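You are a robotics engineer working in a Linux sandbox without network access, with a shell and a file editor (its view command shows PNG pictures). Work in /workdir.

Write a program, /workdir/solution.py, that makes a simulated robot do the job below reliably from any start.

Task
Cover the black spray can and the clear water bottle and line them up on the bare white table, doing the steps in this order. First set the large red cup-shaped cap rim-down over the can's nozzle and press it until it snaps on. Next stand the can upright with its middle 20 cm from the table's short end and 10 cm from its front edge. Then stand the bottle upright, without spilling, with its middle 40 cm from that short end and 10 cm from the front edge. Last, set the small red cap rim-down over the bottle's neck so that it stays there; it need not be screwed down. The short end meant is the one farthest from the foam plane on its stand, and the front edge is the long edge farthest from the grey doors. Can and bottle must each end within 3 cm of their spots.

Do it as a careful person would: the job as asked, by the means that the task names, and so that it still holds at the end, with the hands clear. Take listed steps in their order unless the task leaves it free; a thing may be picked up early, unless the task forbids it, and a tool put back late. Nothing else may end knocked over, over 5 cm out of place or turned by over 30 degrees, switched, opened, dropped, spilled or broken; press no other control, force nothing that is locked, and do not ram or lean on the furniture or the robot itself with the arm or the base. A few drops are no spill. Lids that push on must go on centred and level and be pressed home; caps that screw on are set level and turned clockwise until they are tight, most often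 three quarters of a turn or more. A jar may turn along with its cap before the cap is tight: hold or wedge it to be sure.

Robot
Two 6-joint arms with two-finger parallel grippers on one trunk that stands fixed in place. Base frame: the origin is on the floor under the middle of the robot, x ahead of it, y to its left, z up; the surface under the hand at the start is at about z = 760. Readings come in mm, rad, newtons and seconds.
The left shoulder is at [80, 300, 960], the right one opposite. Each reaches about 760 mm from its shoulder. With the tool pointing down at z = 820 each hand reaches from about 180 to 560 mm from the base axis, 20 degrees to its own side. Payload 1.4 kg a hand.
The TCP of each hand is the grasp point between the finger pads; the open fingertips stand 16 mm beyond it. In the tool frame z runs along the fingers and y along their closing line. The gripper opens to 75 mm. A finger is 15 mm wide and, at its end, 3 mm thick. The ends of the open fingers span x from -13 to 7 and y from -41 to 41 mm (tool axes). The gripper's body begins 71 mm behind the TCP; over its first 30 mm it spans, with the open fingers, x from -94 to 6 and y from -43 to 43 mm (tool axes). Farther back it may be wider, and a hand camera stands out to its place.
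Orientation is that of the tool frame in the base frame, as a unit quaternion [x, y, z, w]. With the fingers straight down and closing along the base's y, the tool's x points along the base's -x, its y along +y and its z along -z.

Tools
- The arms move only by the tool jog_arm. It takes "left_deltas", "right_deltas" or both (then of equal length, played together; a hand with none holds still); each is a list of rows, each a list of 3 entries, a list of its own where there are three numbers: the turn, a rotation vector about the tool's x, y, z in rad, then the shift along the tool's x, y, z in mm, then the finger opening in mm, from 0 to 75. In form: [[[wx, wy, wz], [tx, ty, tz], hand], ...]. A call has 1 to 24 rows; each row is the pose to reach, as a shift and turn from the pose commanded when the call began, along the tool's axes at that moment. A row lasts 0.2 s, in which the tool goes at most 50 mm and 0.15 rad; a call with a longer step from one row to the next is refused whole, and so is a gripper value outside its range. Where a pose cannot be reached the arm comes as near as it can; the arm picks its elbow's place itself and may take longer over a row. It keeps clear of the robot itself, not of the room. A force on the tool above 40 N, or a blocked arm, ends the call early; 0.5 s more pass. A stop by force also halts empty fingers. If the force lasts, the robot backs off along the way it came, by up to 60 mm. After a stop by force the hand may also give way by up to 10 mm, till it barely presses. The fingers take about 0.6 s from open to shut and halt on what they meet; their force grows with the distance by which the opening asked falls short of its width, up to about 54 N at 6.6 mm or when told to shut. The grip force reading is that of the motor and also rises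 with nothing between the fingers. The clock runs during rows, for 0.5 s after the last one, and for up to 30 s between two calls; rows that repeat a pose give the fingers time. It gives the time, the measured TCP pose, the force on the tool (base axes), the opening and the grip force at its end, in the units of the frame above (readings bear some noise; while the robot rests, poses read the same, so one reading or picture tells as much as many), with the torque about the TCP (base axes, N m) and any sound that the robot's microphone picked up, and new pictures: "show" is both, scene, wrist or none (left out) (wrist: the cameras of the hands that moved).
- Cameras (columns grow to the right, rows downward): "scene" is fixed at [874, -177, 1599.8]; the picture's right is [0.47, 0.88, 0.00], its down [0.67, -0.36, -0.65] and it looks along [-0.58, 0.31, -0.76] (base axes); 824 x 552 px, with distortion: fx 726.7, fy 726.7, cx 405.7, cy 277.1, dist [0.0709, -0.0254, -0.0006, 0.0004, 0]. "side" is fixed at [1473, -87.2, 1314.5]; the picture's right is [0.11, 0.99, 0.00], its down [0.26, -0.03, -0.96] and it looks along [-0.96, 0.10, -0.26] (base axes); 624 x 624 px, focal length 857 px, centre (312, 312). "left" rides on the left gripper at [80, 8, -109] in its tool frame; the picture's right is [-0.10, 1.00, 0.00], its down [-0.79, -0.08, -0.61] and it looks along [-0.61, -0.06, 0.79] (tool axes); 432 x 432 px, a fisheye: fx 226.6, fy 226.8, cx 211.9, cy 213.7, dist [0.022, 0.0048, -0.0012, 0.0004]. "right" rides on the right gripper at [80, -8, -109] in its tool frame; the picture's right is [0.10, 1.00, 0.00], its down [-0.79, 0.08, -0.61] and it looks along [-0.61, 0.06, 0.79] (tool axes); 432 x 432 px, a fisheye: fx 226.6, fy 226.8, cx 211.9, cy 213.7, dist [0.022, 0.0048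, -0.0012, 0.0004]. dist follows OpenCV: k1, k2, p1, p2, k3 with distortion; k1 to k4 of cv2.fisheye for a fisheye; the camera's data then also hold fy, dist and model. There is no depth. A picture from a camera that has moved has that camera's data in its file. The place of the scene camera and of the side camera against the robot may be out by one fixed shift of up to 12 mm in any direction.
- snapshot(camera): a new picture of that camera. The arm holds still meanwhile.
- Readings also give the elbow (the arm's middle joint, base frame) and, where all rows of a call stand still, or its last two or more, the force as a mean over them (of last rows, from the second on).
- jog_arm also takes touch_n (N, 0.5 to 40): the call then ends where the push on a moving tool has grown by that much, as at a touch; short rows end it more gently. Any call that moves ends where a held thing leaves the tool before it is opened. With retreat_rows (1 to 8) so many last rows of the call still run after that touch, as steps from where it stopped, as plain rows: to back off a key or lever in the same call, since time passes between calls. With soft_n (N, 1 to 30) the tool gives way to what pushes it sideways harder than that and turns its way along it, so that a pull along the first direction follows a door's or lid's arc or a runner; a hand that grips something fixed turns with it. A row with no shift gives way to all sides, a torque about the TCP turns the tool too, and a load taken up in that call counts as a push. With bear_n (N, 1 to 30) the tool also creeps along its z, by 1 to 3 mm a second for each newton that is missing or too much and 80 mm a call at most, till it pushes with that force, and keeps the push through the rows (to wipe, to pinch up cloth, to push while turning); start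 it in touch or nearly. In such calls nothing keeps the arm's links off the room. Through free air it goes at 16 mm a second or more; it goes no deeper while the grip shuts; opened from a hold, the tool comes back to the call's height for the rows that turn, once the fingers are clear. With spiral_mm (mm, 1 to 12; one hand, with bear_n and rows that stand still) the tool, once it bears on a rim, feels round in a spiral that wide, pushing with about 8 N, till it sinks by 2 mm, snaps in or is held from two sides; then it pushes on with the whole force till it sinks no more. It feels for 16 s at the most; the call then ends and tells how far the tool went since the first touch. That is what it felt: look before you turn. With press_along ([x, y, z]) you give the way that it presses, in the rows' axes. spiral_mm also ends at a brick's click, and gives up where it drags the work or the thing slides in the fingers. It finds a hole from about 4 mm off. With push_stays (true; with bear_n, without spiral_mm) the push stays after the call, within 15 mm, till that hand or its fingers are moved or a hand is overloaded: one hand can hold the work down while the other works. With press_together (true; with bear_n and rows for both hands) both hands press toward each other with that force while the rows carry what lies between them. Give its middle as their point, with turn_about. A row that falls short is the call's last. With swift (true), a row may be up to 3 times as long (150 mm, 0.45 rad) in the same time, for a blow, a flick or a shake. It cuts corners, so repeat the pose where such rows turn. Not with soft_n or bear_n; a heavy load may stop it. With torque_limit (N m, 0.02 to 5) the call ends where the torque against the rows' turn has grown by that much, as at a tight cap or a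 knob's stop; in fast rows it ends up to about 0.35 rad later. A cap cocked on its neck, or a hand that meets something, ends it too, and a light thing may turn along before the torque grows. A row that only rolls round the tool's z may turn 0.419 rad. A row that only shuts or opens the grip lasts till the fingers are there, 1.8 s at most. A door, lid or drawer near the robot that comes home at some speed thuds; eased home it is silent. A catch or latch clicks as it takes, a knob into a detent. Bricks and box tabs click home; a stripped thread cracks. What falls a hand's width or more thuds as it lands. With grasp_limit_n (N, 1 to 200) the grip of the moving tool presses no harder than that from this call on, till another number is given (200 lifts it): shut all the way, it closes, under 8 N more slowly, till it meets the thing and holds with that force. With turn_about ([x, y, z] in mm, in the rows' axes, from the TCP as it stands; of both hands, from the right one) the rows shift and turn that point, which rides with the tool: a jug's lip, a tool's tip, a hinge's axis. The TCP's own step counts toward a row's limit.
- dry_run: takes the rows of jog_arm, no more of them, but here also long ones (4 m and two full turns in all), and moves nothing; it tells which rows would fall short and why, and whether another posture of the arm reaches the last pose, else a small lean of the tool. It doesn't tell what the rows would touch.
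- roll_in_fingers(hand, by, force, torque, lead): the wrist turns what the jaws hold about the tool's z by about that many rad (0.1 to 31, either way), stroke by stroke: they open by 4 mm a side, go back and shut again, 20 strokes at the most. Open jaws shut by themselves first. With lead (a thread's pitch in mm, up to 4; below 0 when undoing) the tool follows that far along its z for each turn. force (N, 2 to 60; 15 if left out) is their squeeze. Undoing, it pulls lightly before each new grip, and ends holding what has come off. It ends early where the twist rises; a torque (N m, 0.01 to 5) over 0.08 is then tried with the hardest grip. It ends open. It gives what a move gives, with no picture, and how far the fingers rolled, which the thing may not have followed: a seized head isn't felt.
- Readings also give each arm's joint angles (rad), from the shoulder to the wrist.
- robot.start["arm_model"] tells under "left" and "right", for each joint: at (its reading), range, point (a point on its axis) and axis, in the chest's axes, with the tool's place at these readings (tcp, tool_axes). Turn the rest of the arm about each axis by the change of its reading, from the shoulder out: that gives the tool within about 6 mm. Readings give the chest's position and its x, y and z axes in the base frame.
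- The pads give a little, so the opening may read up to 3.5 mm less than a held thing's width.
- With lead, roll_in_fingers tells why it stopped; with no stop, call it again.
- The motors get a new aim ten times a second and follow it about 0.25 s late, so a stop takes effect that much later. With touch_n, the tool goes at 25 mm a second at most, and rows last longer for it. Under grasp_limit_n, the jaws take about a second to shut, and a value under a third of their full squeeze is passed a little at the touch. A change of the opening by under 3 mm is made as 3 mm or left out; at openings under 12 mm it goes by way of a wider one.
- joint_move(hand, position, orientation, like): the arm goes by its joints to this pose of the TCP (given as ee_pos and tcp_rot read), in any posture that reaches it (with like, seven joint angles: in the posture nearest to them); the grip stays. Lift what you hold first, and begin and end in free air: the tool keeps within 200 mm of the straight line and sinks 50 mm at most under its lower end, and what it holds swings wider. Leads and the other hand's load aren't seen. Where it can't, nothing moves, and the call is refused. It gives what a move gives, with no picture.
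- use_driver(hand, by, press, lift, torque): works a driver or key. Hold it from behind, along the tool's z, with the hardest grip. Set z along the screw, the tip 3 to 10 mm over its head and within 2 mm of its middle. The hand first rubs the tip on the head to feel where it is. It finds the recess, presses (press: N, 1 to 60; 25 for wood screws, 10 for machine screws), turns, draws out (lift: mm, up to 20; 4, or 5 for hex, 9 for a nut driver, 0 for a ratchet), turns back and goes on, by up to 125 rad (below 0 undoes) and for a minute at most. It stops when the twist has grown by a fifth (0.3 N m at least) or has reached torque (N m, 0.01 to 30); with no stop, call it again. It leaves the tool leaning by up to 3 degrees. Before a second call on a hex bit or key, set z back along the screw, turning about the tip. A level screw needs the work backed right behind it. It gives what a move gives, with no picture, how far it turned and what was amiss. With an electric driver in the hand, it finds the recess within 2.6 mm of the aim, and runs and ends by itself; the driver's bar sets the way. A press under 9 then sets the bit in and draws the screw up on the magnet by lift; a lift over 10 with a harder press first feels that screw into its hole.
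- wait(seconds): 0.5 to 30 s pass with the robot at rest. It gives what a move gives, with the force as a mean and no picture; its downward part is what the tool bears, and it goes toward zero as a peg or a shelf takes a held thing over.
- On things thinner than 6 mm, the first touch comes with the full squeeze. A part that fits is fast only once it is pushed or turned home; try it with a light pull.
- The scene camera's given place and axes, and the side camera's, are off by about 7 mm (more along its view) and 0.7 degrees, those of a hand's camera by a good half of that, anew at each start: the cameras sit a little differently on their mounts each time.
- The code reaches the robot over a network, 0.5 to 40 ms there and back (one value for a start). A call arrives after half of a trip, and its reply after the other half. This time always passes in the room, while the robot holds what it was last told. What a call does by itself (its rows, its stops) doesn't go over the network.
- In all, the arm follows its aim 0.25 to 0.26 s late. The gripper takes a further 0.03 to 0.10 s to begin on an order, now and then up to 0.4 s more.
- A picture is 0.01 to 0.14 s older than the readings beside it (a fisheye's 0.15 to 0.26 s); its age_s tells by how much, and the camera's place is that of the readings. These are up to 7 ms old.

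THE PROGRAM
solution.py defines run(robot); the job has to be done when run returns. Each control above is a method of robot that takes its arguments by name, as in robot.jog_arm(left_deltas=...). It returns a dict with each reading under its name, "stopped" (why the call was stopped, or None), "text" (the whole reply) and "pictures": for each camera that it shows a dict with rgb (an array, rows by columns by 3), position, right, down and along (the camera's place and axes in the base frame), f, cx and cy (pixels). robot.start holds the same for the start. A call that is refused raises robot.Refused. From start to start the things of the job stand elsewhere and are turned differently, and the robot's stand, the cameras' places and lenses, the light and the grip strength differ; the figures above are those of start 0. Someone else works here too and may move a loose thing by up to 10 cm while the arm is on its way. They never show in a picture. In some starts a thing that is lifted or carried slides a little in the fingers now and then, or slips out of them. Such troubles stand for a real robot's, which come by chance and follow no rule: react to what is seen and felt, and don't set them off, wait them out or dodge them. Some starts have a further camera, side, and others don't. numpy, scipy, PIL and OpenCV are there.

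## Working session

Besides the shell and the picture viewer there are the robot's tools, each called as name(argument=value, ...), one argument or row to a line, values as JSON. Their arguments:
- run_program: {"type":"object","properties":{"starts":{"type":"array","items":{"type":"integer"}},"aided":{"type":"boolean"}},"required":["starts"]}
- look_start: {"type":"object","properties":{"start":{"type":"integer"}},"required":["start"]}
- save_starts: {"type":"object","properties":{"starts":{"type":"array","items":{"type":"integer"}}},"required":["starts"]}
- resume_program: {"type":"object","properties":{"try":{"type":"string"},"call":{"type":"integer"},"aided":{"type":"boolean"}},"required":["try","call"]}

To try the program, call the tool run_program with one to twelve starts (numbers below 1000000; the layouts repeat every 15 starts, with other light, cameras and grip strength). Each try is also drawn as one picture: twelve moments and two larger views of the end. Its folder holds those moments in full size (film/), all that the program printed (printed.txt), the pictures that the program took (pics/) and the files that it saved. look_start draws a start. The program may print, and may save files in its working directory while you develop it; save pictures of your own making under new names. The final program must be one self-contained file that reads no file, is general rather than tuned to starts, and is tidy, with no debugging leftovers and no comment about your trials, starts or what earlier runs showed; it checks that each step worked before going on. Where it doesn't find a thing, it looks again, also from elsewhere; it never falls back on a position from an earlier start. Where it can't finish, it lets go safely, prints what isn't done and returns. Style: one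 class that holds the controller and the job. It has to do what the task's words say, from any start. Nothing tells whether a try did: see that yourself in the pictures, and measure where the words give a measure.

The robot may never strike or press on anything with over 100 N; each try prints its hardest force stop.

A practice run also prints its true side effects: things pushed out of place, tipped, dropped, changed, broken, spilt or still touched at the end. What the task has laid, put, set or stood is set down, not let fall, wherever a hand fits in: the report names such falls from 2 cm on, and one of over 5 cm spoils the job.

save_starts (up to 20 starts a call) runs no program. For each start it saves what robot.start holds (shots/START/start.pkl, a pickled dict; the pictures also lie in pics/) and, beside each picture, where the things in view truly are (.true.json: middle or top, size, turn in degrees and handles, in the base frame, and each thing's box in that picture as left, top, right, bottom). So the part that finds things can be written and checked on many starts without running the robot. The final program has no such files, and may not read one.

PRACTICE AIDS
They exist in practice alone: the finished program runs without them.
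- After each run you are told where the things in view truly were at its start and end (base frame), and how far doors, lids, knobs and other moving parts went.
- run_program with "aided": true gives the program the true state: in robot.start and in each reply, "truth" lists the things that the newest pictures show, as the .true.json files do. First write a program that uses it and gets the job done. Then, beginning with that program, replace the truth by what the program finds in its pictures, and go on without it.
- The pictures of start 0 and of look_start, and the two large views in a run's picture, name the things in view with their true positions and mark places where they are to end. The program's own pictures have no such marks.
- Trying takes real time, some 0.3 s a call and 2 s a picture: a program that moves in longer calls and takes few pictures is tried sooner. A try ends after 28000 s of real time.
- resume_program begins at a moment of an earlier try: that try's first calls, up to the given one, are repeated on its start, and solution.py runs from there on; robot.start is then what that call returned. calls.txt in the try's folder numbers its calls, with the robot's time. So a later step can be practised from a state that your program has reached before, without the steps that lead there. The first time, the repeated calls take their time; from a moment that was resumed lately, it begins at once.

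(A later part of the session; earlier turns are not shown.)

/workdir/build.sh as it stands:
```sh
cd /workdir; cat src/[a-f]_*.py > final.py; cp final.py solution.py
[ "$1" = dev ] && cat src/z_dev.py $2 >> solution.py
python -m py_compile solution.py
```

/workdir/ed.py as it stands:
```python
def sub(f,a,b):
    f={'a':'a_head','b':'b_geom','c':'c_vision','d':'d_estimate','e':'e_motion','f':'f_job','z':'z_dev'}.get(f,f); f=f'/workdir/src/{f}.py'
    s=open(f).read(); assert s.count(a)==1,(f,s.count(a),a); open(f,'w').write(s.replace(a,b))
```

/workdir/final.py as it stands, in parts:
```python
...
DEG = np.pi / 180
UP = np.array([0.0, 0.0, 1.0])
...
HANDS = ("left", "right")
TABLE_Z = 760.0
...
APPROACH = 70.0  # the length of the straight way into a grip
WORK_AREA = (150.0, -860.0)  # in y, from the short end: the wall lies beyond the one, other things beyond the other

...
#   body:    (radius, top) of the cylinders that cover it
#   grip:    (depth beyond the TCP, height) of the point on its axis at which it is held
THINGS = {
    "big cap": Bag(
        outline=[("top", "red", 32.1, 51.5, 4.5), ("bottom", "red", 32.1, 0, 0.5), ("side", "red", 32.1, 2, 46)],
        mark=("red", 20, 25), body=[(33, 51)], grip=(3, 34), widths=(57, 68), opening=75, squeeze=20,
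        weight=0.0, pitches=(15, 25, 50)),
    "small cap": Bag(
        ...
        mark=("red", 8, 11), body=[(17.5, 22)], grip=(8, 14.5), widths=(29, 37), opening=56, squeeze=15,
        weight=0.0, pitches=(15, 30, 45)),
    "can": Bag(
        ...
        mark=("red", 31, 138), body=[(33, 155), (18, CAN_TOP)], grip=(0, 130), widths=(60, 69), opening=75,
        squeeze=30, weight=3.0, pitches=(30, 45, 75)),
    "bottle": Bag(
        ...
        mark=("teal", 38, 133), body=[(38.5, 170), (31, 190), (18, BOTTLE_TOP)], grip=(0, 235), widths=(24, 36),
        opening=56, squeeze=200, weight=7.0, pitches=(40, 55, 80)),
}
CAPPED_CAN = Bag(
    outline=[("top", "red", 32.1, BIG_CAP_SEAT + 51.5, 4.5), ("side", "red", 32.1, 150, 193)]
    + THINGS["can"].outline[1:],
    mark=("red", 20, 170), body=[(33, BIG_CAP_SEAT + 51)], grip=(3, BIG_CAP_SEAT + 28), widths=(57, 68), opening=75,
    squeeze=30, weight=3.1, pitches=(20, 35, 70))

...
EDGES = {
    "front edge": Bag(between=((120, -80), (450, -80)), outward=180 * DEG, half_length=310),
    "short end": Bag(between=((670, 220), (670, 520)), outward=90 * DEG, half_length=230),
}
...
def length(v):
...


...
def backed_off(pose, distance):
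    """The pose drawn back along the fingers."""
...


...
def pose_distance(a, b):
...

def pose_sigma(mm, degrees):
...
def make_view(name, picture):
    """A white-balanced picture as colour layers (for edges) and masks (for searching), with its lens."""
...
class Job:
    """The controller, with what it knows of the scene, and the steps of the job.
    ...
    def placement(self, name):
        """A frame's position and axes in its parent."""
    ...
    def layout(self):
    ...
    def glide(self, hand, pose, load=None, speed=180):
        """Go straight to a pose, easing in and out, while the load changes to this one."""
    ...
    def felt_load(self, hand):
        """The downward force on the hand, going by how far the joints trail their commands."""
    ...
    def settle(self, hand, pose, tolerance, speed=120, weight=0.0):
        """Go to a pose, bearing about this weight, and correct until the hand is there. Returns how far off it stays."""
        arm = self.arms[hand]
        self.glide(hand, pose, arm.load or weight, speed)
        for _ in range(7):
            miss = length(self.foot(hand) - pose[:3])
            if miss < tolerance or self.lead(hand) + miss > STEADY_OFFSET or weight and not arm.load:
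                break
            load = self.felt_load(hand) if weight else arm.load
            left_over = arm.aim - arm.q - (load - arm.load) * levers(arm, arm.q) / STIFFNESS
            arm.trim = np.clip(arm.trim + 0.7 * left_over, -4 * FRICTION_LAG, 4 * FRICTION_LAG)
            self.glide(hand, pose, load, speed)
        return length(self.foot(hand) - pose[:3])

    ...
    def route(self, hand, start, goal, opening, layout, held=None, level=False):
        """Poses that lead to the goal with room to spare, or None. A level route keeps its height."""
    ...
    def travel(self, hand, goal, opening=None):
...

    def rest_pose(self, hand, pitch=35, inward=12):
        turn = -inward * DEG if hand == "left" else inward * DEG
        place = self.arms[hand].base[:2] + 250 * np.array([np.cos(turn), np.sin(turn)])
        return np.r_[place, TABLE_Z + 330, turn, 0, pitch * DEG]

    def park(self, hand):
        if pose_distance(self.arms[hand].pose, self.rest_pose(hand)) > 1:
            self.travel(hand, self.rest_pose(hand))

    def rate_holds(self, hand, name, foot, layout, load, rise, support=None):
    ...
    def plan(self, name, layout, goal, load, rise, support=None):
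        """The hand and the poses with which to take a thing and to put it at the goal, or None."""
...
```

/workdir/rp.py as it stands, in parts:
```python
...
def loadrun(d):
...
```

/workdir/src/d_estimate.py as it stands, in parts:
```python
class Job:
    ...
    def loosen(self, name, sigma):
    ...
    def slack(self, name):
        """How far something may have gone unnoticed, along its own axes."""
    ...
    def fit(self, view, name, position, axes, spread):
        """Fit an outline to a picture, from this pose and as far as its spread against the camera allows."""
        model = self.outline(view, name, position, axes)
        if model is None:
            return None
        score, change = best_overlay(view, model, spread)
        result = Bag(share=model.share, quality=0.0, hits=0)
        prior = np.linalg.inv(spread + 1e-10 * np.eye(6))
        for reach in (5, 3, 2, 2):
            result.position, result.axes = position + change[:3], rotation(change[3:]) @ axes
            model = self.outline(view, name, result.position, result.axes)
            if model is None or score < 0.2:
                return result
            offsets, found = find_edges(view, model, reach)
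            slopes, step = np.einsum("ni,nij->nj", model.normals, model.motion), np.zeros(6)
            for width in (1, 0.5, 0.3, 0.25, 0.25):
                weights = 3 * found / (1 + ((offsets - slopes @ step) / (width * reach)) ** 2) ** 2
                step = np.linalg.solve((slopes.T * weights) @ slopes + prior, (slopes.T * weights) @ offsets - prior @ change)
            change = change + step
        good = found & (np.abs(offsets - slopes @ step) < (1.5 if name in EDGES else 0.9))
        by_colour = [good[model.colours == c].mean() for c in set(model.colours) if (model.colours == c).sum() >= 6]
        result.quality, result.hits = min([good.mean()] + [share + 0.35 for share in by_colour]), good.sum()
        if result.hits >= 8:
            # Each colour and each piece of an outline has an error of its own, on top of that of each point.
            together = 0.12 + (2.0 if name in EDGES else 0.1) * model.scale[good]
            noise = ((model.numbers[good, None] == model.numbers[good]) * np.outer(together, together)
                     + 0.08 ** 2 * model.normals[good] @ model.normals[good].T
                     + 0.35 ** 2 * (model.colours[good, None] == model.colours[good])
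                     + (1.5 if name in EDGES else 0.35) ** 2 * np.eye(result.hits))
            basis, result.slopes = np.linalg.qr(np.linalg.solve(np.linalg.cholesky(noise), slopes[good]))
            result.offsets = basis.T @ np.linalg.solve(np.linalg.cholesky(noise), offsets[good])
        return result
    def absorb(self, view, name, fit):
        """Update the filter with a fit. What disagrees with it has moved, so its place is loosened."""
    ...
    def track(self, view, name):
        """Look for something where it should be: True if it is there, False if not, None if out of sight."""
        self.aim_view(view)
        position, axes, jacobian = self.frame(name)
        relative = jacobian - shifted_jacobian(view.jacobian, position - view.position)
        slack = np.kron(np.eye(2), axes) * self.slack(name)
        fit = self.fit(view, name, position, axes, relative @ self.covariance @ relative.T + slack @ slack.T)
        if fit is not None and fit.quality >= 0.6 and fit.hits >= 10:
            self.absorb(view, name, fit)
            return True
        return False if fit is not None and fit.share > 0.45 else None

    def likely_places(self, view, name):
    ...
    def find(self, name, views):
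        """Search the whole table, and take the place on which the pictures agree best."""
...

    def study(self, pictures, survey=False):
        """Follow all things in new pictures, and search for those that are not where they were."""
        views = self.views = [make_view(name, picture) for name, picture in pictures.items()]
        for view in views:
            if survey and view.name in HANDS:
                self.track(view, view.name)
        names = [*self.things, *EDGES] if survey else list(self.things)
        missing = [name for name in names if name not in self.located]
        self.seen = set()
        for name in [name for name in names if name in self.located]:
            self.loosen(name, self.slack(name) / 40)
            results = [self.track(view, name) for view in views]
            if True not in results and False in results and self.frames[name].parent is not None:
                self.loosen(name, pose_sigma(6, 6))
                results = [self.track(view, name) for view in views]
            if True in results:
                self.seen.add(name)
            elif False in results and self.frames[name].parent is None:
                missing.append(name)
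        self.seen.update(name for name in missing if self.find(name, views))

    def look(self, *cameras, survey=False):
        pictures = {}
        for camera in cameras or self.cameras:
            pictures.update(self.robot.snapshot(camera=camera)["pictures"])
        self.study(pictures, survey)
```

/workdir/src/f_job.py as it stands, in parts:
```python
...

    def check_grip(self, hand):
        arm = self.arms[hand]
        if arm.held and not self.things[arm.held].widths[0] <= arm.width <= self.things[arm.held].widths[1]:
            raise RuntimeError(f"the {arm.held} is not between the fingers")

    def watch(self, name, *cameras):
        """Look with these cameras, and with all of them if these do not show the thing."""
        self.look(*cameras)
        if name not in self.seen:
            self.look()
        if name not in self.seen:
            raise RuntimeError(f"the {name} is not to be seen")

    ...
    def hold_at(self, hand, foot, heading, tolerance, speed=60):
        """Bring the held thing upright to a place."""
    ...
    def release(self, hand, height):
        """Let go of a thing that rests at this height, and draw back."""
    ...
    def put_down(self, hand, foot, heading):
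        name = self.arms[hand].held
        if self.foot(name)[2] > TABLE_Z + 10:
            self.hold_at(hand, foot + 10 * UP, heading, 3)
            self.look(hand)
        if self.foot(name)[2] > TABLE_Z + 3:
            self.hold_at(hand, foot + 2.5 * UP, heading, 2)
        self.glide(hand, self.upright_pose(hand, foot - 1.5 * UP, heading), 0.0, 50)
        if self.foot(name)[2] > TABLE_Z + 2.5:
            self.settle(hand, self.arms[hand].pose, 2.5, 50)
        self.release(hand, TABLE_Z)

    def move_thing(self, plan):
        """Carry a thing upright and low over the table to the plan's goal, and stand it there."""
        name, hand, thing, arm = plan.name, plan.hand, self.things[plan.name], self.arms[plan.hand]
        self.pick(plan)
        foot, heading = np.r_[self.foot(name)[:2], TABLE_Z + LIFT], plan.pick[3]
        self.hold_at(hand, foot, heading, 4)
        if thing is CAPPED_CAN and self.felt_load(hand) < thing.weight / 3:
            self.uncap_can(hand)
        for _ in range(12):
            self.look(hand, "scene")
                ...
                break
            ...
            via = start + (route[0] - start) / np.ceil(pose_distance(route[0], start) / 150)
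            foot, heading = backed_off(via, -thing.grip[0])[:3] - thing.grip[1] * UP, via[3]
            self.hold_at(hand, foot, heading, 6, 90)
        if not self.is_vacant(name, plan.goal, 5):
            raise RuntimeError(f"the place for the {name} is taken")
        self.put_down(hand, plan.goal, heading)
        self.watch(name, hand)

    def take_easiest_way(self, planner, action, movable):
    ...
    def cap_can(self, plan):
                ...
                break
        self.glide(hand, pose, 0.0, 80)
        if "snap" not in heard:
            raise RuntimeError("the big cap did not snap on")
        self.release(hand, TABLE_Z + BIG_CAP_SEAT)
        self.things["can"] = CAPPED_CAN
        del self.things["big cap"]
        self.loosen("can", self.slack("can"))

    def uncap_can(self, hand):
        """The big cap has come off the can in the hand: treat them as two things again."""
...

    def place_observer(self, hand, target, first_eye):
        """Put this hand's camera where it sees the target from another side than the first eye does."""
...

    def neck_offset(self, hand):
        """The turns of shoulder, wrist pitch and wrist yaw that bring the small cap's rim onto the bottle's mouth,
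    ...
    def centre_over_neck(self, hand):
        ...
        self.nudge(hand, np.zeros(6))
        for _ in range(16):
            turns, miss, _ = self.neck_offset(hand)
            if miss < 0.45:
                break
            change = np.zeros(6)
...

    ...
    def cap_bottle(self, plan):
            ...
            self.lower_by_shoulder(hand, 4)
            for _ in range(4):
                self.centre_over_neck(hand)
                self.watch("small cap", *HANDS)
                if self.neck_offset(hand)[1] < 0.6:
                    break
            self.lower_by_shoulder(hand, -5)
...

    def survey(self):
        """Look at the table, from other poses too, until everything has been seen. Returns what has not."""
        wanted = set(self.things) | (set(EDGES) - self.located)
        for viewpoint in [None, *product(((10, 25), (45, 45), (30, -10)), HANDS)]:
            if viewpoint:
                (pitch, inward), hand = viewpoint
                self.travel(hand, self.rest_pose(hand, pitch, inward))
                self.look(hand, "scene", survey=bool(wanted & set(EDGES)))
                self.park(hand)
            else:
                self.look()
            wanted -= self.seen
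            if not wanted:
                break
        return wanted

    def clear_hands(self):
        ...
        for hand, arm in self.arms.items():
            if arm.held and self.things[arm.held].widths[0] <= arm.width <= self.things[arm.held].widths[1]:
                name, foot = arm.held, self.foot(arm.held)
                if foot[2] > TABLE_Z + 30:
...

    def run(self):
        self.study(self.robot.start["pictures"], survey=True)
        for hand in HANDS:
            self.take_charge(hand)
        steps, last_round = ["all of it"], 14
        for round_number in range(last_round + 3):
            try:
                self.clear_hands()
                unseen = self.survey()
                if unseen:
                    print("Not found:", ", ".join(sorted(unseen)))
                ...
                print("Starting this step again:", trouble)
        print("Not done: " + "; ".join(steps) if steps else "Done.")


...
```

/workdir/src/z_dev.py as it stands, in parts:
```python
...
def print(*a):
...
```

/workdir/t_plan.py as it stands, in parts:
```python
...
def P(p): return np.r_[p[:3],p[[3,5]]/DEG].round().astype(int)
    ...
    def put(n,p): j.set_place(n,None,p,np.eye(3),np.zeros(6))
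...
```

View /workdir/v/a.png

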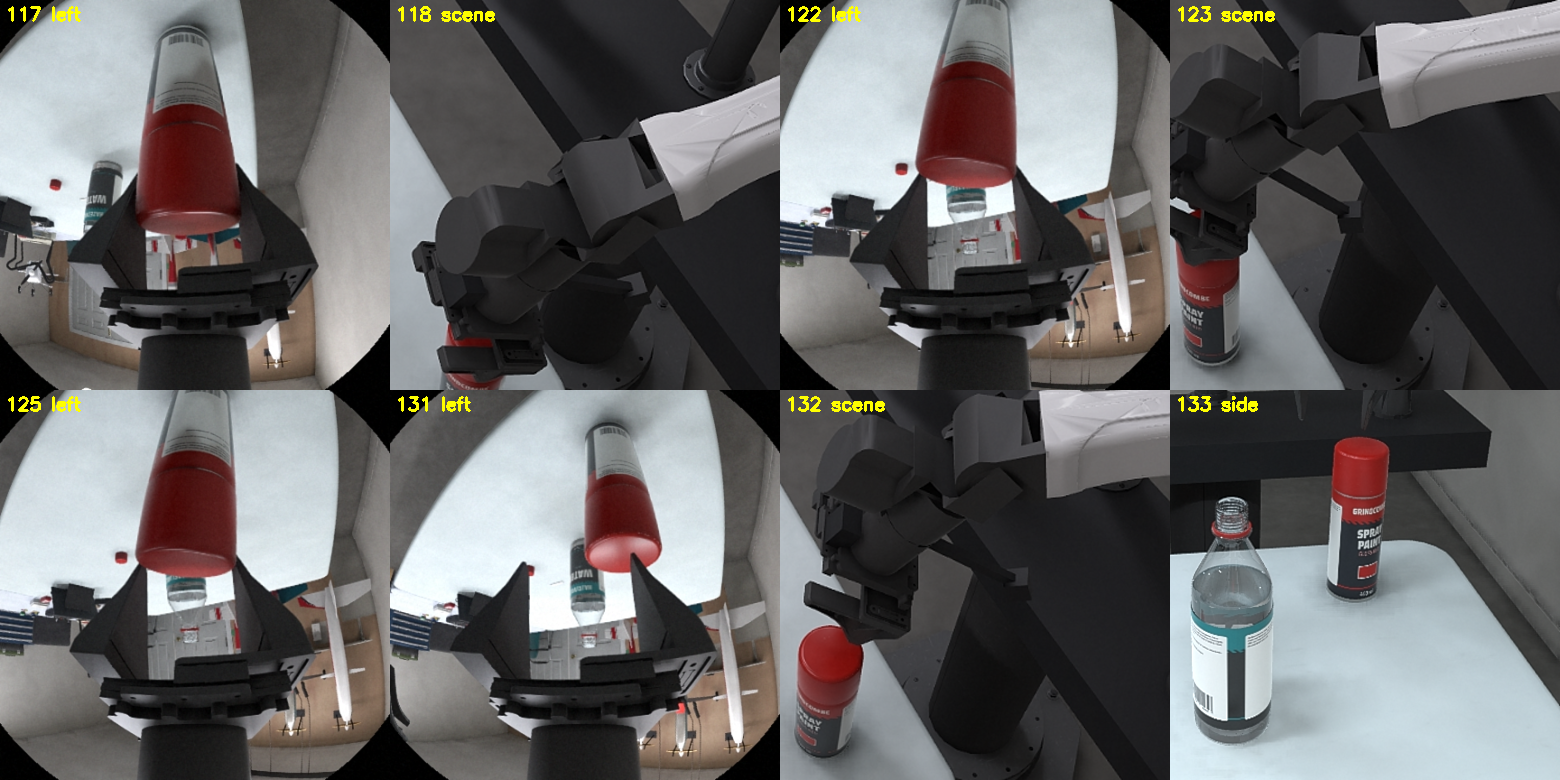

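```bash
cd /workdir && cat > slips.py <<'EOF'
exec(open('rp.py').read())
import glob
np.set_printoptions(precision=1,suppress=True,linewidth=190)
for d in sorted(glob.glob('runs/'+sys.argv[1]+'_*')):
    calls,snaps=loadrun(d[5:]); last={}; out=[]
    for n,cams,s in snaps:
        j=Job.__new__(Job); vars(j).update(pickle.loads(s))
        for h,arm in j.arms.items():
            if not arm.held: last.pop(h,None); continue
            p,R=j.placement(arm.held); g=j.things[arm.held].grip[1]; c=p+R[:,2]*g
            if h in last:
                c0,R0,w0,k=last[h]; dc=c-c0; da=np.degrees(length(R[:,2]-R0[:,2]))
                if length(dc)>(2.5 if k else 4.5) or abs(arm.width-w0)>0.8: out.append(f'   {n} {arm.held} d{dc} tilt {da:.0f} w {w0}->{arm.width} k{k}')
                last[h]=(c,R,arm.width,k+1)
            else: last[h]=(c,R,arm.width,0)
    print(d[5:],*out,sep='\n')
EOF
python slips.py 017; python slips.py 016
```

```text
017_start1001
   59 big cap d[-2.4 -0.4 -1.6] tilt 10 w 59.3->65.0 k1
   206 small cap d[ 1.6 -0.1 -2.2] tilt 0 w 33.8->33.8 k1
017_start10010
017_start11011
   36 big cap d[-1.4 -1.1 -1.8] tilt 8 w 58.8->63.9 k1
   132 bottle d[2.7 0.  1.8] tilt 0 w 27.9->27.5 k1
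   135 bottle d[3.9 0.1 3.1] tilt 0 w 27.5->27.5 k2
017_start12012
   29 big cap d[-2.3 -2.1 -1.2] tilt 11 w 59.0->64.7 k1
017_start2002
   67 big cap d[-1.9 -1.7 -2.4] tilt 10 w 59.1->64.7 k1
017_start3003
   115 big cap d[-3.5  0.2  1.1] tilt 8 w 58.8->58.8 k1
   118 big cap d[ 1.1 -2.2 -1.7] tilt 4 w 58.8->64.2 k2
017_start4004
   36 big cap d[-0.8 -0.1 -2.5] tilt 7 w 58.8->64.3 k1
017_start5005
   34 can d[5.4 0.2 2.3] tilt 0 w 65.1->64.8 k0
   40 can d[ 7.9 -0.4  4.2] tilt 1 w 64.8->64.8 k2
   72 big cap d[ 0.1 -2.1 -0.6] tilt 1 w 58.9->64.8 k1
   123 can d[-0.   0.  -0.1] tilt 0 w 65.1->62.3 k0
017_start6006
   34 big cap d[-4.  -1.1 -0.8] tilt 9 w 59.4->59.4 k1
   36 big cap d[ 2.  -1.1 -0.5] tilt 0 w 59.4->64.9 k2
017_start7007
   27 big cap d[-0.6 -1.3 -2.8] tilt 9 w 59.7->65.3 k1
017_start8008
   40 big cap d[-0.4  1.2 -0.9] tilt 4 w 59.5->60.5 k1
   48 big cap d[-0.1  0.2 -0.2] tilt 0 w 60.5->65.0 k3
017_start9009
   38 big cap d[-0.7 -0.3 -2.6] tilt 8 w 59.7->65.0 k3
016_start35
   66 big cap d[-1.3 -1.8 -1.8] tilt 9 w 59.5->64.8 k1
016_start36
   32 big cap d[ 3.6  1.3 -1.2] tilt 1 w 58.7->64.1 k1
016_start37
   33 can d[-2.8  2.4  0.9] tilt 0 w 65.0->65.0 k2
   66 big cap d[ 4.3 -1.3  0.1] tilt 13 w 58.9->58.9 k0
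   68 big cap d[-3.4 -0.  -0.9] tilt 11 w 58.9->64.3 k1
016_start38
   63 big cap d[-3.5 -2.5 -2.8] tilt 8 w 58.4->58.4 k1
   68 big cap d[2.8 1.2 0.5] tilt 1 w 58.4->64.0 k2
   181 bottle d[ 4.1 -0.1 -4.5] tilt 1 w 28.0->26.9 k0
016_start39
   33 big cap d[-1.6  1.8 -1.6] tilt 10 w 59.4->64.7 k1
016_start42
   31 big cap d[-2.1 -1.1 -2. ] tilt 8 w 59.1->59.1 k1
   33 big cap d[ 0.4 -0.9  0.4] tilt 2 w 59.1->64.7 k2
016_start43
   27 big cap d[6.7 0.6 1.3] tilt 11 w 59.8->58.7 k0
   29 big cap d[-2.7 -2.2 -1.9] tilt 11 w 58.7->64.1 k1
016_start44
   42 big cap d[-0.3  1.8 -1.9] tilt 6 w 59.2->64.7 k1
```

```bash
cd /workdir && python - <<'EOF'
from ed import sub
sub('d','''        result = Bag(share=model.share, quality=0.0, hits=0)
''','''        result = Bag(share=model.share, quality=0.0, vivid=0.0, hits=0)
''')
sub('d','''        if result.hits >= 8:
''','''        vivid = good[model.colours != "dark"]
        result.vivid = vivid.mean() if len(vivid) >= 12 else result.quality
        if result.hits >= 8:
''')
sub('d','''        """Look for something where it should be: True if it is there, False if not, None if out of sight."""''',
'''        """Look for something where it should be: True if it is there, False if not, None if the picture can't tell."""''')
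sub('d','''        if fit is not None and fit.quality >= 0.6 and fit.hits >= 10:
            self.absorb(view, name, fit)
            return True
        return False if fit is not None and fit.share > 0.45 else None
''','''        if fit is not None and (fit.quality >= 0.6 or fit.vivid >= 0.68) and fit.hits >= 10:
            self.absorb(view, name, fit)
            return True
        return False if fit is not None and fit.share > 0.45 and fit.vivid < 0.5 else None
''')
s=open('src/d_estimate.py').read()
s=s[:s.index('    def study(')]+'''    def study(self, pictures, survey=False):
        """Follow all things in new pictures; a survey takes in the table's edges too. Returns those that are amiss."""
        views = [make_view(name, picture) for name, picture in pictures.items()]
        self.views += views
        for view in views:
            if survey and view.name in HANDS:
                self.track(view, view.name)
        amiss = []
        for name in [*self.things, *EDGES] if survey else self.things:
            results = [False]
            if name in self.located:
                self.loosen(name, self.slack(name) / 40)
                results = [self.track(view, name) for view in views]
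            if True not in results and False in results and self.frames[name].parent is not None:
                self.loosen(name, pose_sigma(6, 6))
                results = [self.track(view, name) for view in views]
            if True in results:
                self.seen.add(name)
            elif False in results:
                amiss.append(name)
        return amiss

    def search(self, names):
        for name in dict.fromkeys(names):
            if name not in self.seen and self.frames[name].parent is None and self.find(name, self.views):
                self.seen.add(name)

    def look(self, *cameras, wanted=(), survey=False):
        """Look with these cameras. If something is amiss or is wanted and not seen, use the rest too, and search."""
        def pictures(names):
            return {name: self.robot.snapshot(camera=name)["pictures"][name] for name in names}

        self.views, self.seen = [], set()
        amiss = self.study(pictures(cameras), survey) if cameras else []
        if amiss or not cameras or set(wanted) - self.seen:
            amiss += self.study(pictures(name for name in self.cameras if name not in cameras), survey)
            self.search([*amiss, *wanted])
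'''
open('src/d_estimate.py','w').write(s)
sub('f','''        self.look(*cameras)
        if name not in self.seen:
            self.look()
        if name not in self.seen:
''','''        self.look(*cameras, wanted=[name])
        if name not in self.seen:
''')
sub('f','''        self.study(self.robot.start["pictures"], survey=True)
''','''        self.search(self.study(self.robot.start["pictures"], survey=True))
''')
sub('f','''    def survey(self):
        """Look at the table, from other poses too, until everything has been seen. Returns what has not."""
        wanted = set(self.things) | (set(EDGES) - self.located)
        for viewpoint in [None, *product(((10, 25), (45, 45), (30, -10)), HANDS)]:
            if viewpoint:
                (pitch, inward), hand = viewpoint
                self.travel(hand, self.rest_pose(hand, pitch, inward))
                self.look(hand, "scene", survey=bool(wanted & set(EDGES)))
                self.park(hand)
            else:
                self.look()
            wanted -= self.seen
            if not wanted:
                break
        return wanted
''','''    def survey(self, names):
        """Look at the table, from other poses too, until all of these have been seen. Returns those that have not."""
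        for (pitch, inward), hand in [(REST_VIEW, HANDS[0]), *product(OTHER_VIEWS, HANDS)]:
            self.park(hand, pitch, inward)
            self.look(wanted=names, survey=any(name in EDGES for name in names))
            self.park(hand)
            names = [name for name in names if name not in self.seen]
            if not names:
                break
        return names
''')
sub('f','''                unseen = self.survey()
''','''                unseen = self.survey([*self.things, *EDGES] if steps is None else list(self.things))
''')
sub('f','''        steps, last_round = ["all of it"], 14
''','''        steps, last_round = None, 14
''')
sub('f','''        print("Not done: " + "; ".join(steps) if steps else "Done.")
''','''        print("Nothing is done." if steps is None else "Not done: " + "; ".join(steps) if steps else "Done.")
''')
sub('e','''    def rest_pose(self, hand, pitch=35, inward=12):
        turn = -inward * DEG if hand == "left" else inward * DEG
        place = self.arms[hand].base[:2] + 250 * np.array([np.cos(turn), np.sin(turn)])
        return np.r_[place, TABLE_Z + 330, turn, 0, pitch * DEG]

    def park(self, hand):
        if pose_distance(self.arms[hand].pose, self.rest_pose(hand)) > 1:
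            self.travel(hand, self.rest_pose(hand))
''','''    def park(self, hand, pitch=REST_VIEW[0], inward=REST_VIEW[1]):
        """Bring a hand up over the table's front, where its camera has a view of the work."""
        turn = -inward * DEG if hand == "left" else inward * DEG
        place = self.arms[hand].base[:2] + 250 * np.array([np.cos(turn), np.sin(turn)])
        pose = np.r_[place, TABLE_Z + 330, turn, 0, pitch * DEG]
        if pose_distance(self.arms[hand].pose, pose) > 1:
            self.travel(hand, pose)
''')
sub('a','''WORK_AREA =''','''REST_VIEW = (35, 12)  # the pitch and the inward turn (degrees) of a hand at rest
OTHER_VIEWS = ((45, 45), (30, -10), (60, 25))
WORK_AREA =''')
EOF
grep -n "rest_pose" *.py src/*.py | grep -v -E "^(final|solution).py"; cat t_plan.py t_start.py
```

```text
t_plan.py:10:        r=j.route(h,a.pose,j.rest_pose(h),75,j.layout())
t_plan.py:12:        a.pose=j.rest_pose(h)
import sys,time,pickle
exec(open('/workdir/final.py').read())
from geo import load
np.set_printoptions(precision=0,suppress=True,linewidth=190)
def P(p): return np.r_[p[:3],p[[3,5]]/DEG].round().astype(int)
def show(p): print('   ',p.name,p.hand,P(p.pick),P(p.put),round(p.cost,1))
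for s in map(int,sys.argv[1:]) if sys.argv[1:] else range(15):
    d,th=load(s); j=Job(Bag(start=d)); j.study(d['pictures'],True); t=time.time()
    for h,a in j.arms.items():
        r=j.route(h,a.pose,j.rest_pose(h),75,j.layout())
        if r is None or len(r)>1: print('   park',h,None if r is None else [P(x) for x in r])
        a.pose=j.rest_pose(h)
    def put(n,p): j.set_place(n,None,p,np.eye(3),np.zeros(6))
    def mv(p): show(p); put(p.name,p.goal)
    j.move_thing=mv
    def bo(p,sup,h):
        mv(p); 
        if sup=='can': j.things['can']=CAPPED_CAN; del j.things['big cap']
        else:
            j.arms[p.hand].pose=raised(p.put,25); o=other_hand(p.hand); j.travel=lambda h,g,o: print('    obs',P(g),j.route(h,j.arms[h].pose,g,75,j.layout()) is not None)
            j.place_observer(o,p.goal+15*UP,p.put[:3]+tool_axes(p.put)@[80,0,-109])
        raise StopIteration
    j.bring_over=bo
    print(s)
    for i in range(9):
        st=j.open_steps()
        if not st: break
        try: j.take_easiest_way(*next(iter(st.values())))
        except StopIteration: pass
        except RuntimeError as e: print('    FAIL',e); break
    print(f'    {time.time()-t:.1f}s')
import sys,time,pickle,json,glob
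exec(''.join(open(f'/workdir/src/{n}.py').read() for n in('a_head','b_geom','c_vision','d_estimate')))
from geo import load
np.set_printoptions(precision=1,suppress=True,linewidth=190)
for s in map(int,sys.argv[1:]) if sys.argv[1:] else range(20):
    d,th=load(s); t=time.time(); j=Job(Bag(start=d)); j.study(d['pictures'],True)
    T={'big cap':th.get('big'),'small cap':th.get('small'),'can':th.get('spray can'),'bottle':th.get('water bottle')}
    o=[f"{n[:3]} "+(str(j.foot(n)[:2]-T[n]['centre'][:2]) if T[n] else '?') if n in j.located else n+' NONE' for n in T]
    c=np.array(th['work table']['top'][:2])+[-565,913] if 'work table' in th else np.array(th['tablet']['centre'][:2])+[-376,928]
    o+=[f"{n[:2]} {j.foot(n)[i]-c[i]:.1f}" if n in j.located else n+' NONE' for i,n in enumerate(EDGES)]
    print(s,*o,f'{time.time()-t:.1f}s',len(d['pictures']))
```

```bash
cd /workdir && cat > t9.py <<'EOF'
exec(open('rp.py').read())
import glob
np.set_printoptions(precision=1,suppress=True,linewidth=190)
# felt load after each carrying call
for d in sorted(glob.glob('runs/01[67]_*')):
    calls,snaps=loadrun(d[5:]); out={}
    for n,cams,s in snaps:
        j=Job.__new__(Job); vars(j).update(pickle.loads(s))
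        for h,arm in j.arms.items():
            if arm.held in('can','bottle'): out.setdefault(arm.held,[]).append(j.felt_load(h))
    print(d[5:],*[(k,np.array(v)) for k,v in out.items()])
EOF
python t9.py
```

```text
016_start35 ('can', array([3.4, 3.8, 3.9, 4.4, 4.5, 5.5, 4.4, 4. ])) ('bottle', array([6.2, 0. , 6.6, 6.3]))
016_start36 ('can', array([4.3, 3.8, 4. ])) ('bottle', array([6.2, 7.3, 6.5]))
016_start37 ('can', array([2.6, 4. , 3.5, 3.6, 3.8, 4.3, 4.2, 3.9])) ('bottle', array([6.6, 6.3, 7. ]))
016_start38 ('can', array([3.1, 4.1, 3.6, 3.9, 3.8, 4.5, 3.6, 3.9])) ('bottle', array([6.3, 6.6, 6.1]))
016_start39 ('can', array([4.4, 4. , 3.7, 3.5])) ('bottle', array([6.7, 6.5, 5.9, 6.1]))
016_start42 ('can', array([4.6, 4.6, 3.5])) ('bottle', array([6.8, 6.9, 6.2]))
016_start43 ('can', array([4.5, 4. , 3.9, 3.6])) ('bottle', array([6.6, 6.8, 6.8]))
016_start44 ('can', array([4.8, 4.1, 4.5, 4.4])) ('bottle', array([6.6, 6.8, 6.5]))
017_start1001 ('can', array([-7.2,  4.6,  4.4,  3.9])) ('bottle', array([6.7, 6.6, 6.2, 6.5]))
017_start10010
017_start11011 ('can', array([4.1, 4. , 3.7, 3.3, 3.8])) ('bottle', array([6.8, 6.6, 6.6, 6. , 6.4]))
017_start12012 ('can', array([4.2, 4.4, 3.9])) ('bottle', array([6.8, 6.7, 6.4, 6.8]))
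017_start2002 ('can', array([2.7, 4.2, 3.8, 3.7, 4.1, 4. , 4.1, 4.1])) ('bottle', array([6.7, 6.3, 6.8]))
017_start3003 ('can', array([4.1, 3.9, 3.7, 3.6, 4.2, 4.6, 3.3, 3.8])) ('bottle', array([6.6, 6.5, 6.4, 6.1, 6.7]))
017_start4004 ('can', array([4.2, 4.3, 3.9, 3.6])) ('bottle', array([6.6, 6.8, 6.5, 6.8]))
017_start5005 ('can', array([ 4.3,  3.9,  4.3,  3.7,  4.6, -4.5, -4.6,  4.2,  4.1,  4.3])) ('bottle', array([6.8, 6.9, 6.3, 6.8]))
017_start6006 ('can', array([4.1, 3.7, 3.6])) ('bottle', array([7. , 6.8, 6.3, 6.7]))
017_start7007 ('can', array([4.2, 4. , 4.1])) ('bottle', array([6.3, 6.2, 6.2]))
017_start8008 ('can', array([4.8, 4.4, 3.9, 4.1, 4.3])) ('bottle', array([6.8, 6.9, 6.2, 6.7]))
017_start9009 ('can', array([4.4, 3.9, 3.1, 3.3])) ('bottle', array([6.1, 6.5, 5.7, 6.3]))
```

```bash
cd /workdir && python - <<'EOF'
from ed import sub
sub('a','weight=3.0, pitches=(30, 45, 75))','weight=3.9, stride=40, pitches=(30, 45, 75))')
sub('a','weight=3.1, pitches','weight=4.0, stride=40, pitches')
sub('a','weight=7.0, pitches','weight=6.8, stride=150, pitches')
sub('a','weight=0.0, pitches=(15, 25, 50)','weight=0.0, stride=150, pitches=(15, 25, 50)')
sub('a','weight=0.0, pitches=(15, 30, 45)','weight=0.0, stride=150, pitches=(15, 30, 45)')
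sub('a','''#   grip:    (depth beyond the TCP, height) of the point on its axis at which it is held
''','''#   grip:    (depth beyond the TCP, height) of the point on its axis at which it is held
#   stride:  how far it is carried between two checks of the grip
''')
sub('e','load = self.felt_load(hand) if weight else arm.load','load = max(self.felt_load(hand), 0) if weight else arm.load')
sub('f','''    def check_grip(self, hand):
        arm = self.arms[hand]
        if arm.held and not self.things[arm.held].widths[0] <= arm.width <= self.things[arm.held].widths[1]:
            raise RuntimeError(f"the {arm.held} is not between the fingers")
''','''    def grips(self, hand):
        """Whether the fingers are on the held thing, and its weight is felt where it should hang."""
        arm = self.arms[hand]
        thing = self.things[arm.held]
        should_hang = thing.weight > 0 and self.foot(arm.held)[2] > TABLE_Z + 6
        return (thing.widths[0] <= arm.width <= thing.widths[1]
                and not (should_hang and self.felt_load(hand) < 0.4 * thing.weight))

    def check_grip(self, hand):
        if self.arms[hand].held and not self.grips(hand):
            raise RuntimeError(f"the {self.arms[hand].held} has slipped")
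''')
sub('f','''        if thing is CAPPED_CAN and self.felt_load(hand) < thing.weight / 3:
            self.uncap_can(hand)
''','')
sub('f','''            foot, heading = backed_off(via, -thing.grip[0])[:3] - thing.grip[1] * UP, via[3]
            self.hold_at(hand, foot, heading, 6, 90)
''','''            for pose in np.linspace(start, via, int(pose_distance(start, via) / thing.stride) + 2)[1:]:
                foot, heading = backed_off(pose, -thing.grip[0])[:3] - thing.grip[1] * UP, pose[3]
                self.hold_at(hand, foot, heading, 6, 90)
''')
s=open('src/f_job.py').read()
a=s.index('    def uncap_can'); b=s.index('    def place_observer')
s=s[:a]+s[b:]; open('src/f_job.py','w').write(s)
sub('f','''        self.glide(hand, pose, 0.0, 80)
        if "snap" not in heard:
            raise RuntimeError("the big cap did not snap on")
''','''        self.glide(hand, pose, 0.0, 80)
        if "snap" not in heard:
            self.glide(hand, pose, 3.0, 60)
            if self.foot(hand)[2] > pose[2] + 7:
                raise RuntimeError("the big cap comes off under a light pull")
            self.glide(hand, pose, 0.0, 60)
''')
sub('f','''            if arm.held and self.things[arm.held].widths[0] <= arm.width <= self.things[arm.held].widths[1]:
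''','''            if arm.held and self.grips(hand):
''')
sub('f','''                self.release(hand, TABLE_Z)
        for hand in HANDS:
''','''                self.release(hand, TABLE_Z)
                self.look()
        for hand in HANDS:
''')
sub('f','''        self.release(hand, TABLE_Z)

    def move_thing''','''        self.release(hand, TABLE_Z)
        self.watch(name, hand)

    def move_thing''')
sub('f','''        self.put_down(hand, plan.goal, heading)
        self.watch(name, hand)
''','''        self.put_down(hand, plan.goal, heading)
''')
sub('f','''        for _ in range(16):
            turns, miss, _ = self.neck_offset(hand)
            if miss < 0.45:
''','''        for tolerance in np.linspace(0.4, 0.85, 16):
            turns, miss, _ = self.neck_offset(hand)
            if miss < tolerance:
''')
sub('f','''            for _ in range(4):
                self.centre_over_neck(hand)
                self.watch("small cap", *HANDS)
                if self.neck_offset(hand)[1] < 0.6:
''','''            for tolerance in (0.6, 0.7, 0.8, 0.9):
                self.centre_over_neck(hand)
                self.watch("small cap", *HANDS)
                if self.neck_offset(hand)[1] < tolerance:
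''')
s=open('t_plan.py').read()
s=s.replace("j.study(d['pictures'],True)","j.search(j.study(d['pictures'],True))")
a=s.index('    for h,a in j.arms.items():'); b=s.index('    def put(')
s=s[:a]+'''    def tr(h,g):
        r=j.route(h,j.arms[h].pose,g,75,j.layout())
        if r is None or len(r)>1: print('   park',h,P(g),None if r is None else [P(x) for x in r])
        j.arms[h].pose=g
    j.travel=tr
    for h in HANDS: j.park(h)
    for vp in OTHER_VIEWS:
        for h in HANDS: j.park(h,*vp); j.park(h)
'''+s[b:]
open('t_plan.py','w').write(s)
s=open('t_start.py').read().replace("j.study(d['pictures'],True)","j.search(j.study(d['pictures'],True))"); open('t_start.py','w').write(s)
EOF
sh build.sh dev; python t_start.py | cut -c1-120; python t_plan.py | grep -E "FAIL|park|False"
```

```text
0 big [-1.1 -0. ] sma [-1.4 -0.4] can [-1.4 -0.1] bot [-0.9 -0.1] fr -1.6 sh -0.1 2.9s 4
1 big [ 0.7 -1.2] sma [ 0.3 -1.4] can [ 0.1 -1.3] bot [ 0.1 -1.2] fr 0.6 sh -1.4 2.9s 4
2 big [-1.  -1.4] sma [-0.4 -1.3] can [-1.2 -0.4] bot [-0.6 -1. ] fr 0.6 sh -2.0 3.1s 4
3 big [-0.2  0. ] sma [-1.8  0.3] can [-0.7 -0.2] bot [-1.7 -0.6] fr -3.2 sh -1.7 2.9s 4
4 big [ 0.2 -1.1] sma [ 0.1 -0.8] can [-0.1 -0.9] bot [ 0.  -0.8] fr -0.2 sh -1.2 3.2s 4
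5 big [-2.9 -2. ] sma [-2.9 -2.4] can [-2.7 -1.7] bot [-2.8 -2.1] fr -2.9 sh -1.4 3.1s 4
6 big [-0.1 -0.3] sma [-0.1  0.1] can [-0.1  0. ] bot [-0.6 -0.2] fr 0.0 sh -0.0 3.1s 4
7 big [1.2 0.1] sma [ 0.7 -0.5] can [0.8 0.1] bot [ 0.9 -0.2] fr 1.2 sh 1.3 2.9s 4
8 big [-3.  -0.1] sma [-1.2 -0.5] can [-2.9  1.1] bot [-1.8  1.1] fr -1.6 sh 0.9 3.3s 4
9 big [-3.6  2.1] sma [-1.4  1.2] can [-2.9  1.5] bot [-1.6  2. ] fr -3.2 sh -0.7 3.3s 4
10 big [ 0.3 -0.3] sma [-0.9  0.2] can [-0.3 -0. ] bot [-0.1  0.1] fr -0.4 sh -1.6 3.3s 4
11 big [-1.2 -0.6] sma [-1.  -0.9] can [-1.5 -0.5] bot [-1.4 -0.3] fr -1.0 sh -1.1 2.8s 4
12 big [-0.8 -0.5] sma [-0.4 -1.5] can [-1.4 -0.4] bot [-0.2 -2.1] fr -1.6 sh -0.7 3.3s 4
13 big [-0.1 -1.4] sma [-1.  -1.8] can [-0.7 -1.6] bot [-0.4 -1.6] fr -0.7 sh -0.5 3.2s 4
14 big [-0.3 -0.4] sma [-0.6 -2.1] can [-0.3 -1.2] bot [-0.6 -1.8] fr 0.4 sh -1.0 3.3s 4
15 big [-0.2  0.3] sma [-0.  -0.4] can [-0.1 -0.1] bot [ 0.3 -0.3] fr -0.6 sh 0.2 3.0s 4
16 big [ 0.3 -0.7] sma [ 0.8 -1.2] can [ 0.2 -1.3] bot [ 0.2 -1. ] fr 0.3 sh -0.4 2.7s 4
17 big [-0.3 -0.7] sma [-1.4 -0.7] can [-0.7 -0.3] bot [-1.3 -0.5] fr 0.2 sh -1.4 3.3s 4
18 big [-0.7  0.4] sma [-1.5  0. ] can [-1.1  0.1] bot [-2.   0.5] fr -3.1 sh 0.2 3.0s 4
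19 big [ 0.1 -0.9] sma [ 1.5 -1.5] can [ 0.7 -1.3] bot [ 1.1 -1.3] fr 0.1 sh -1.1 2.9s 4
   park left [ 305  248 1090  -12   35] [array([ 402,  273, 1047,   -5,   18]), array([ 305,  248, 1090,  -12,   35])]
   park left [ 305  248 1090  -12   35] [array([398, 299, 946,   0,   0]), array([ 305,  248, 1090,  -12,   35])]
```

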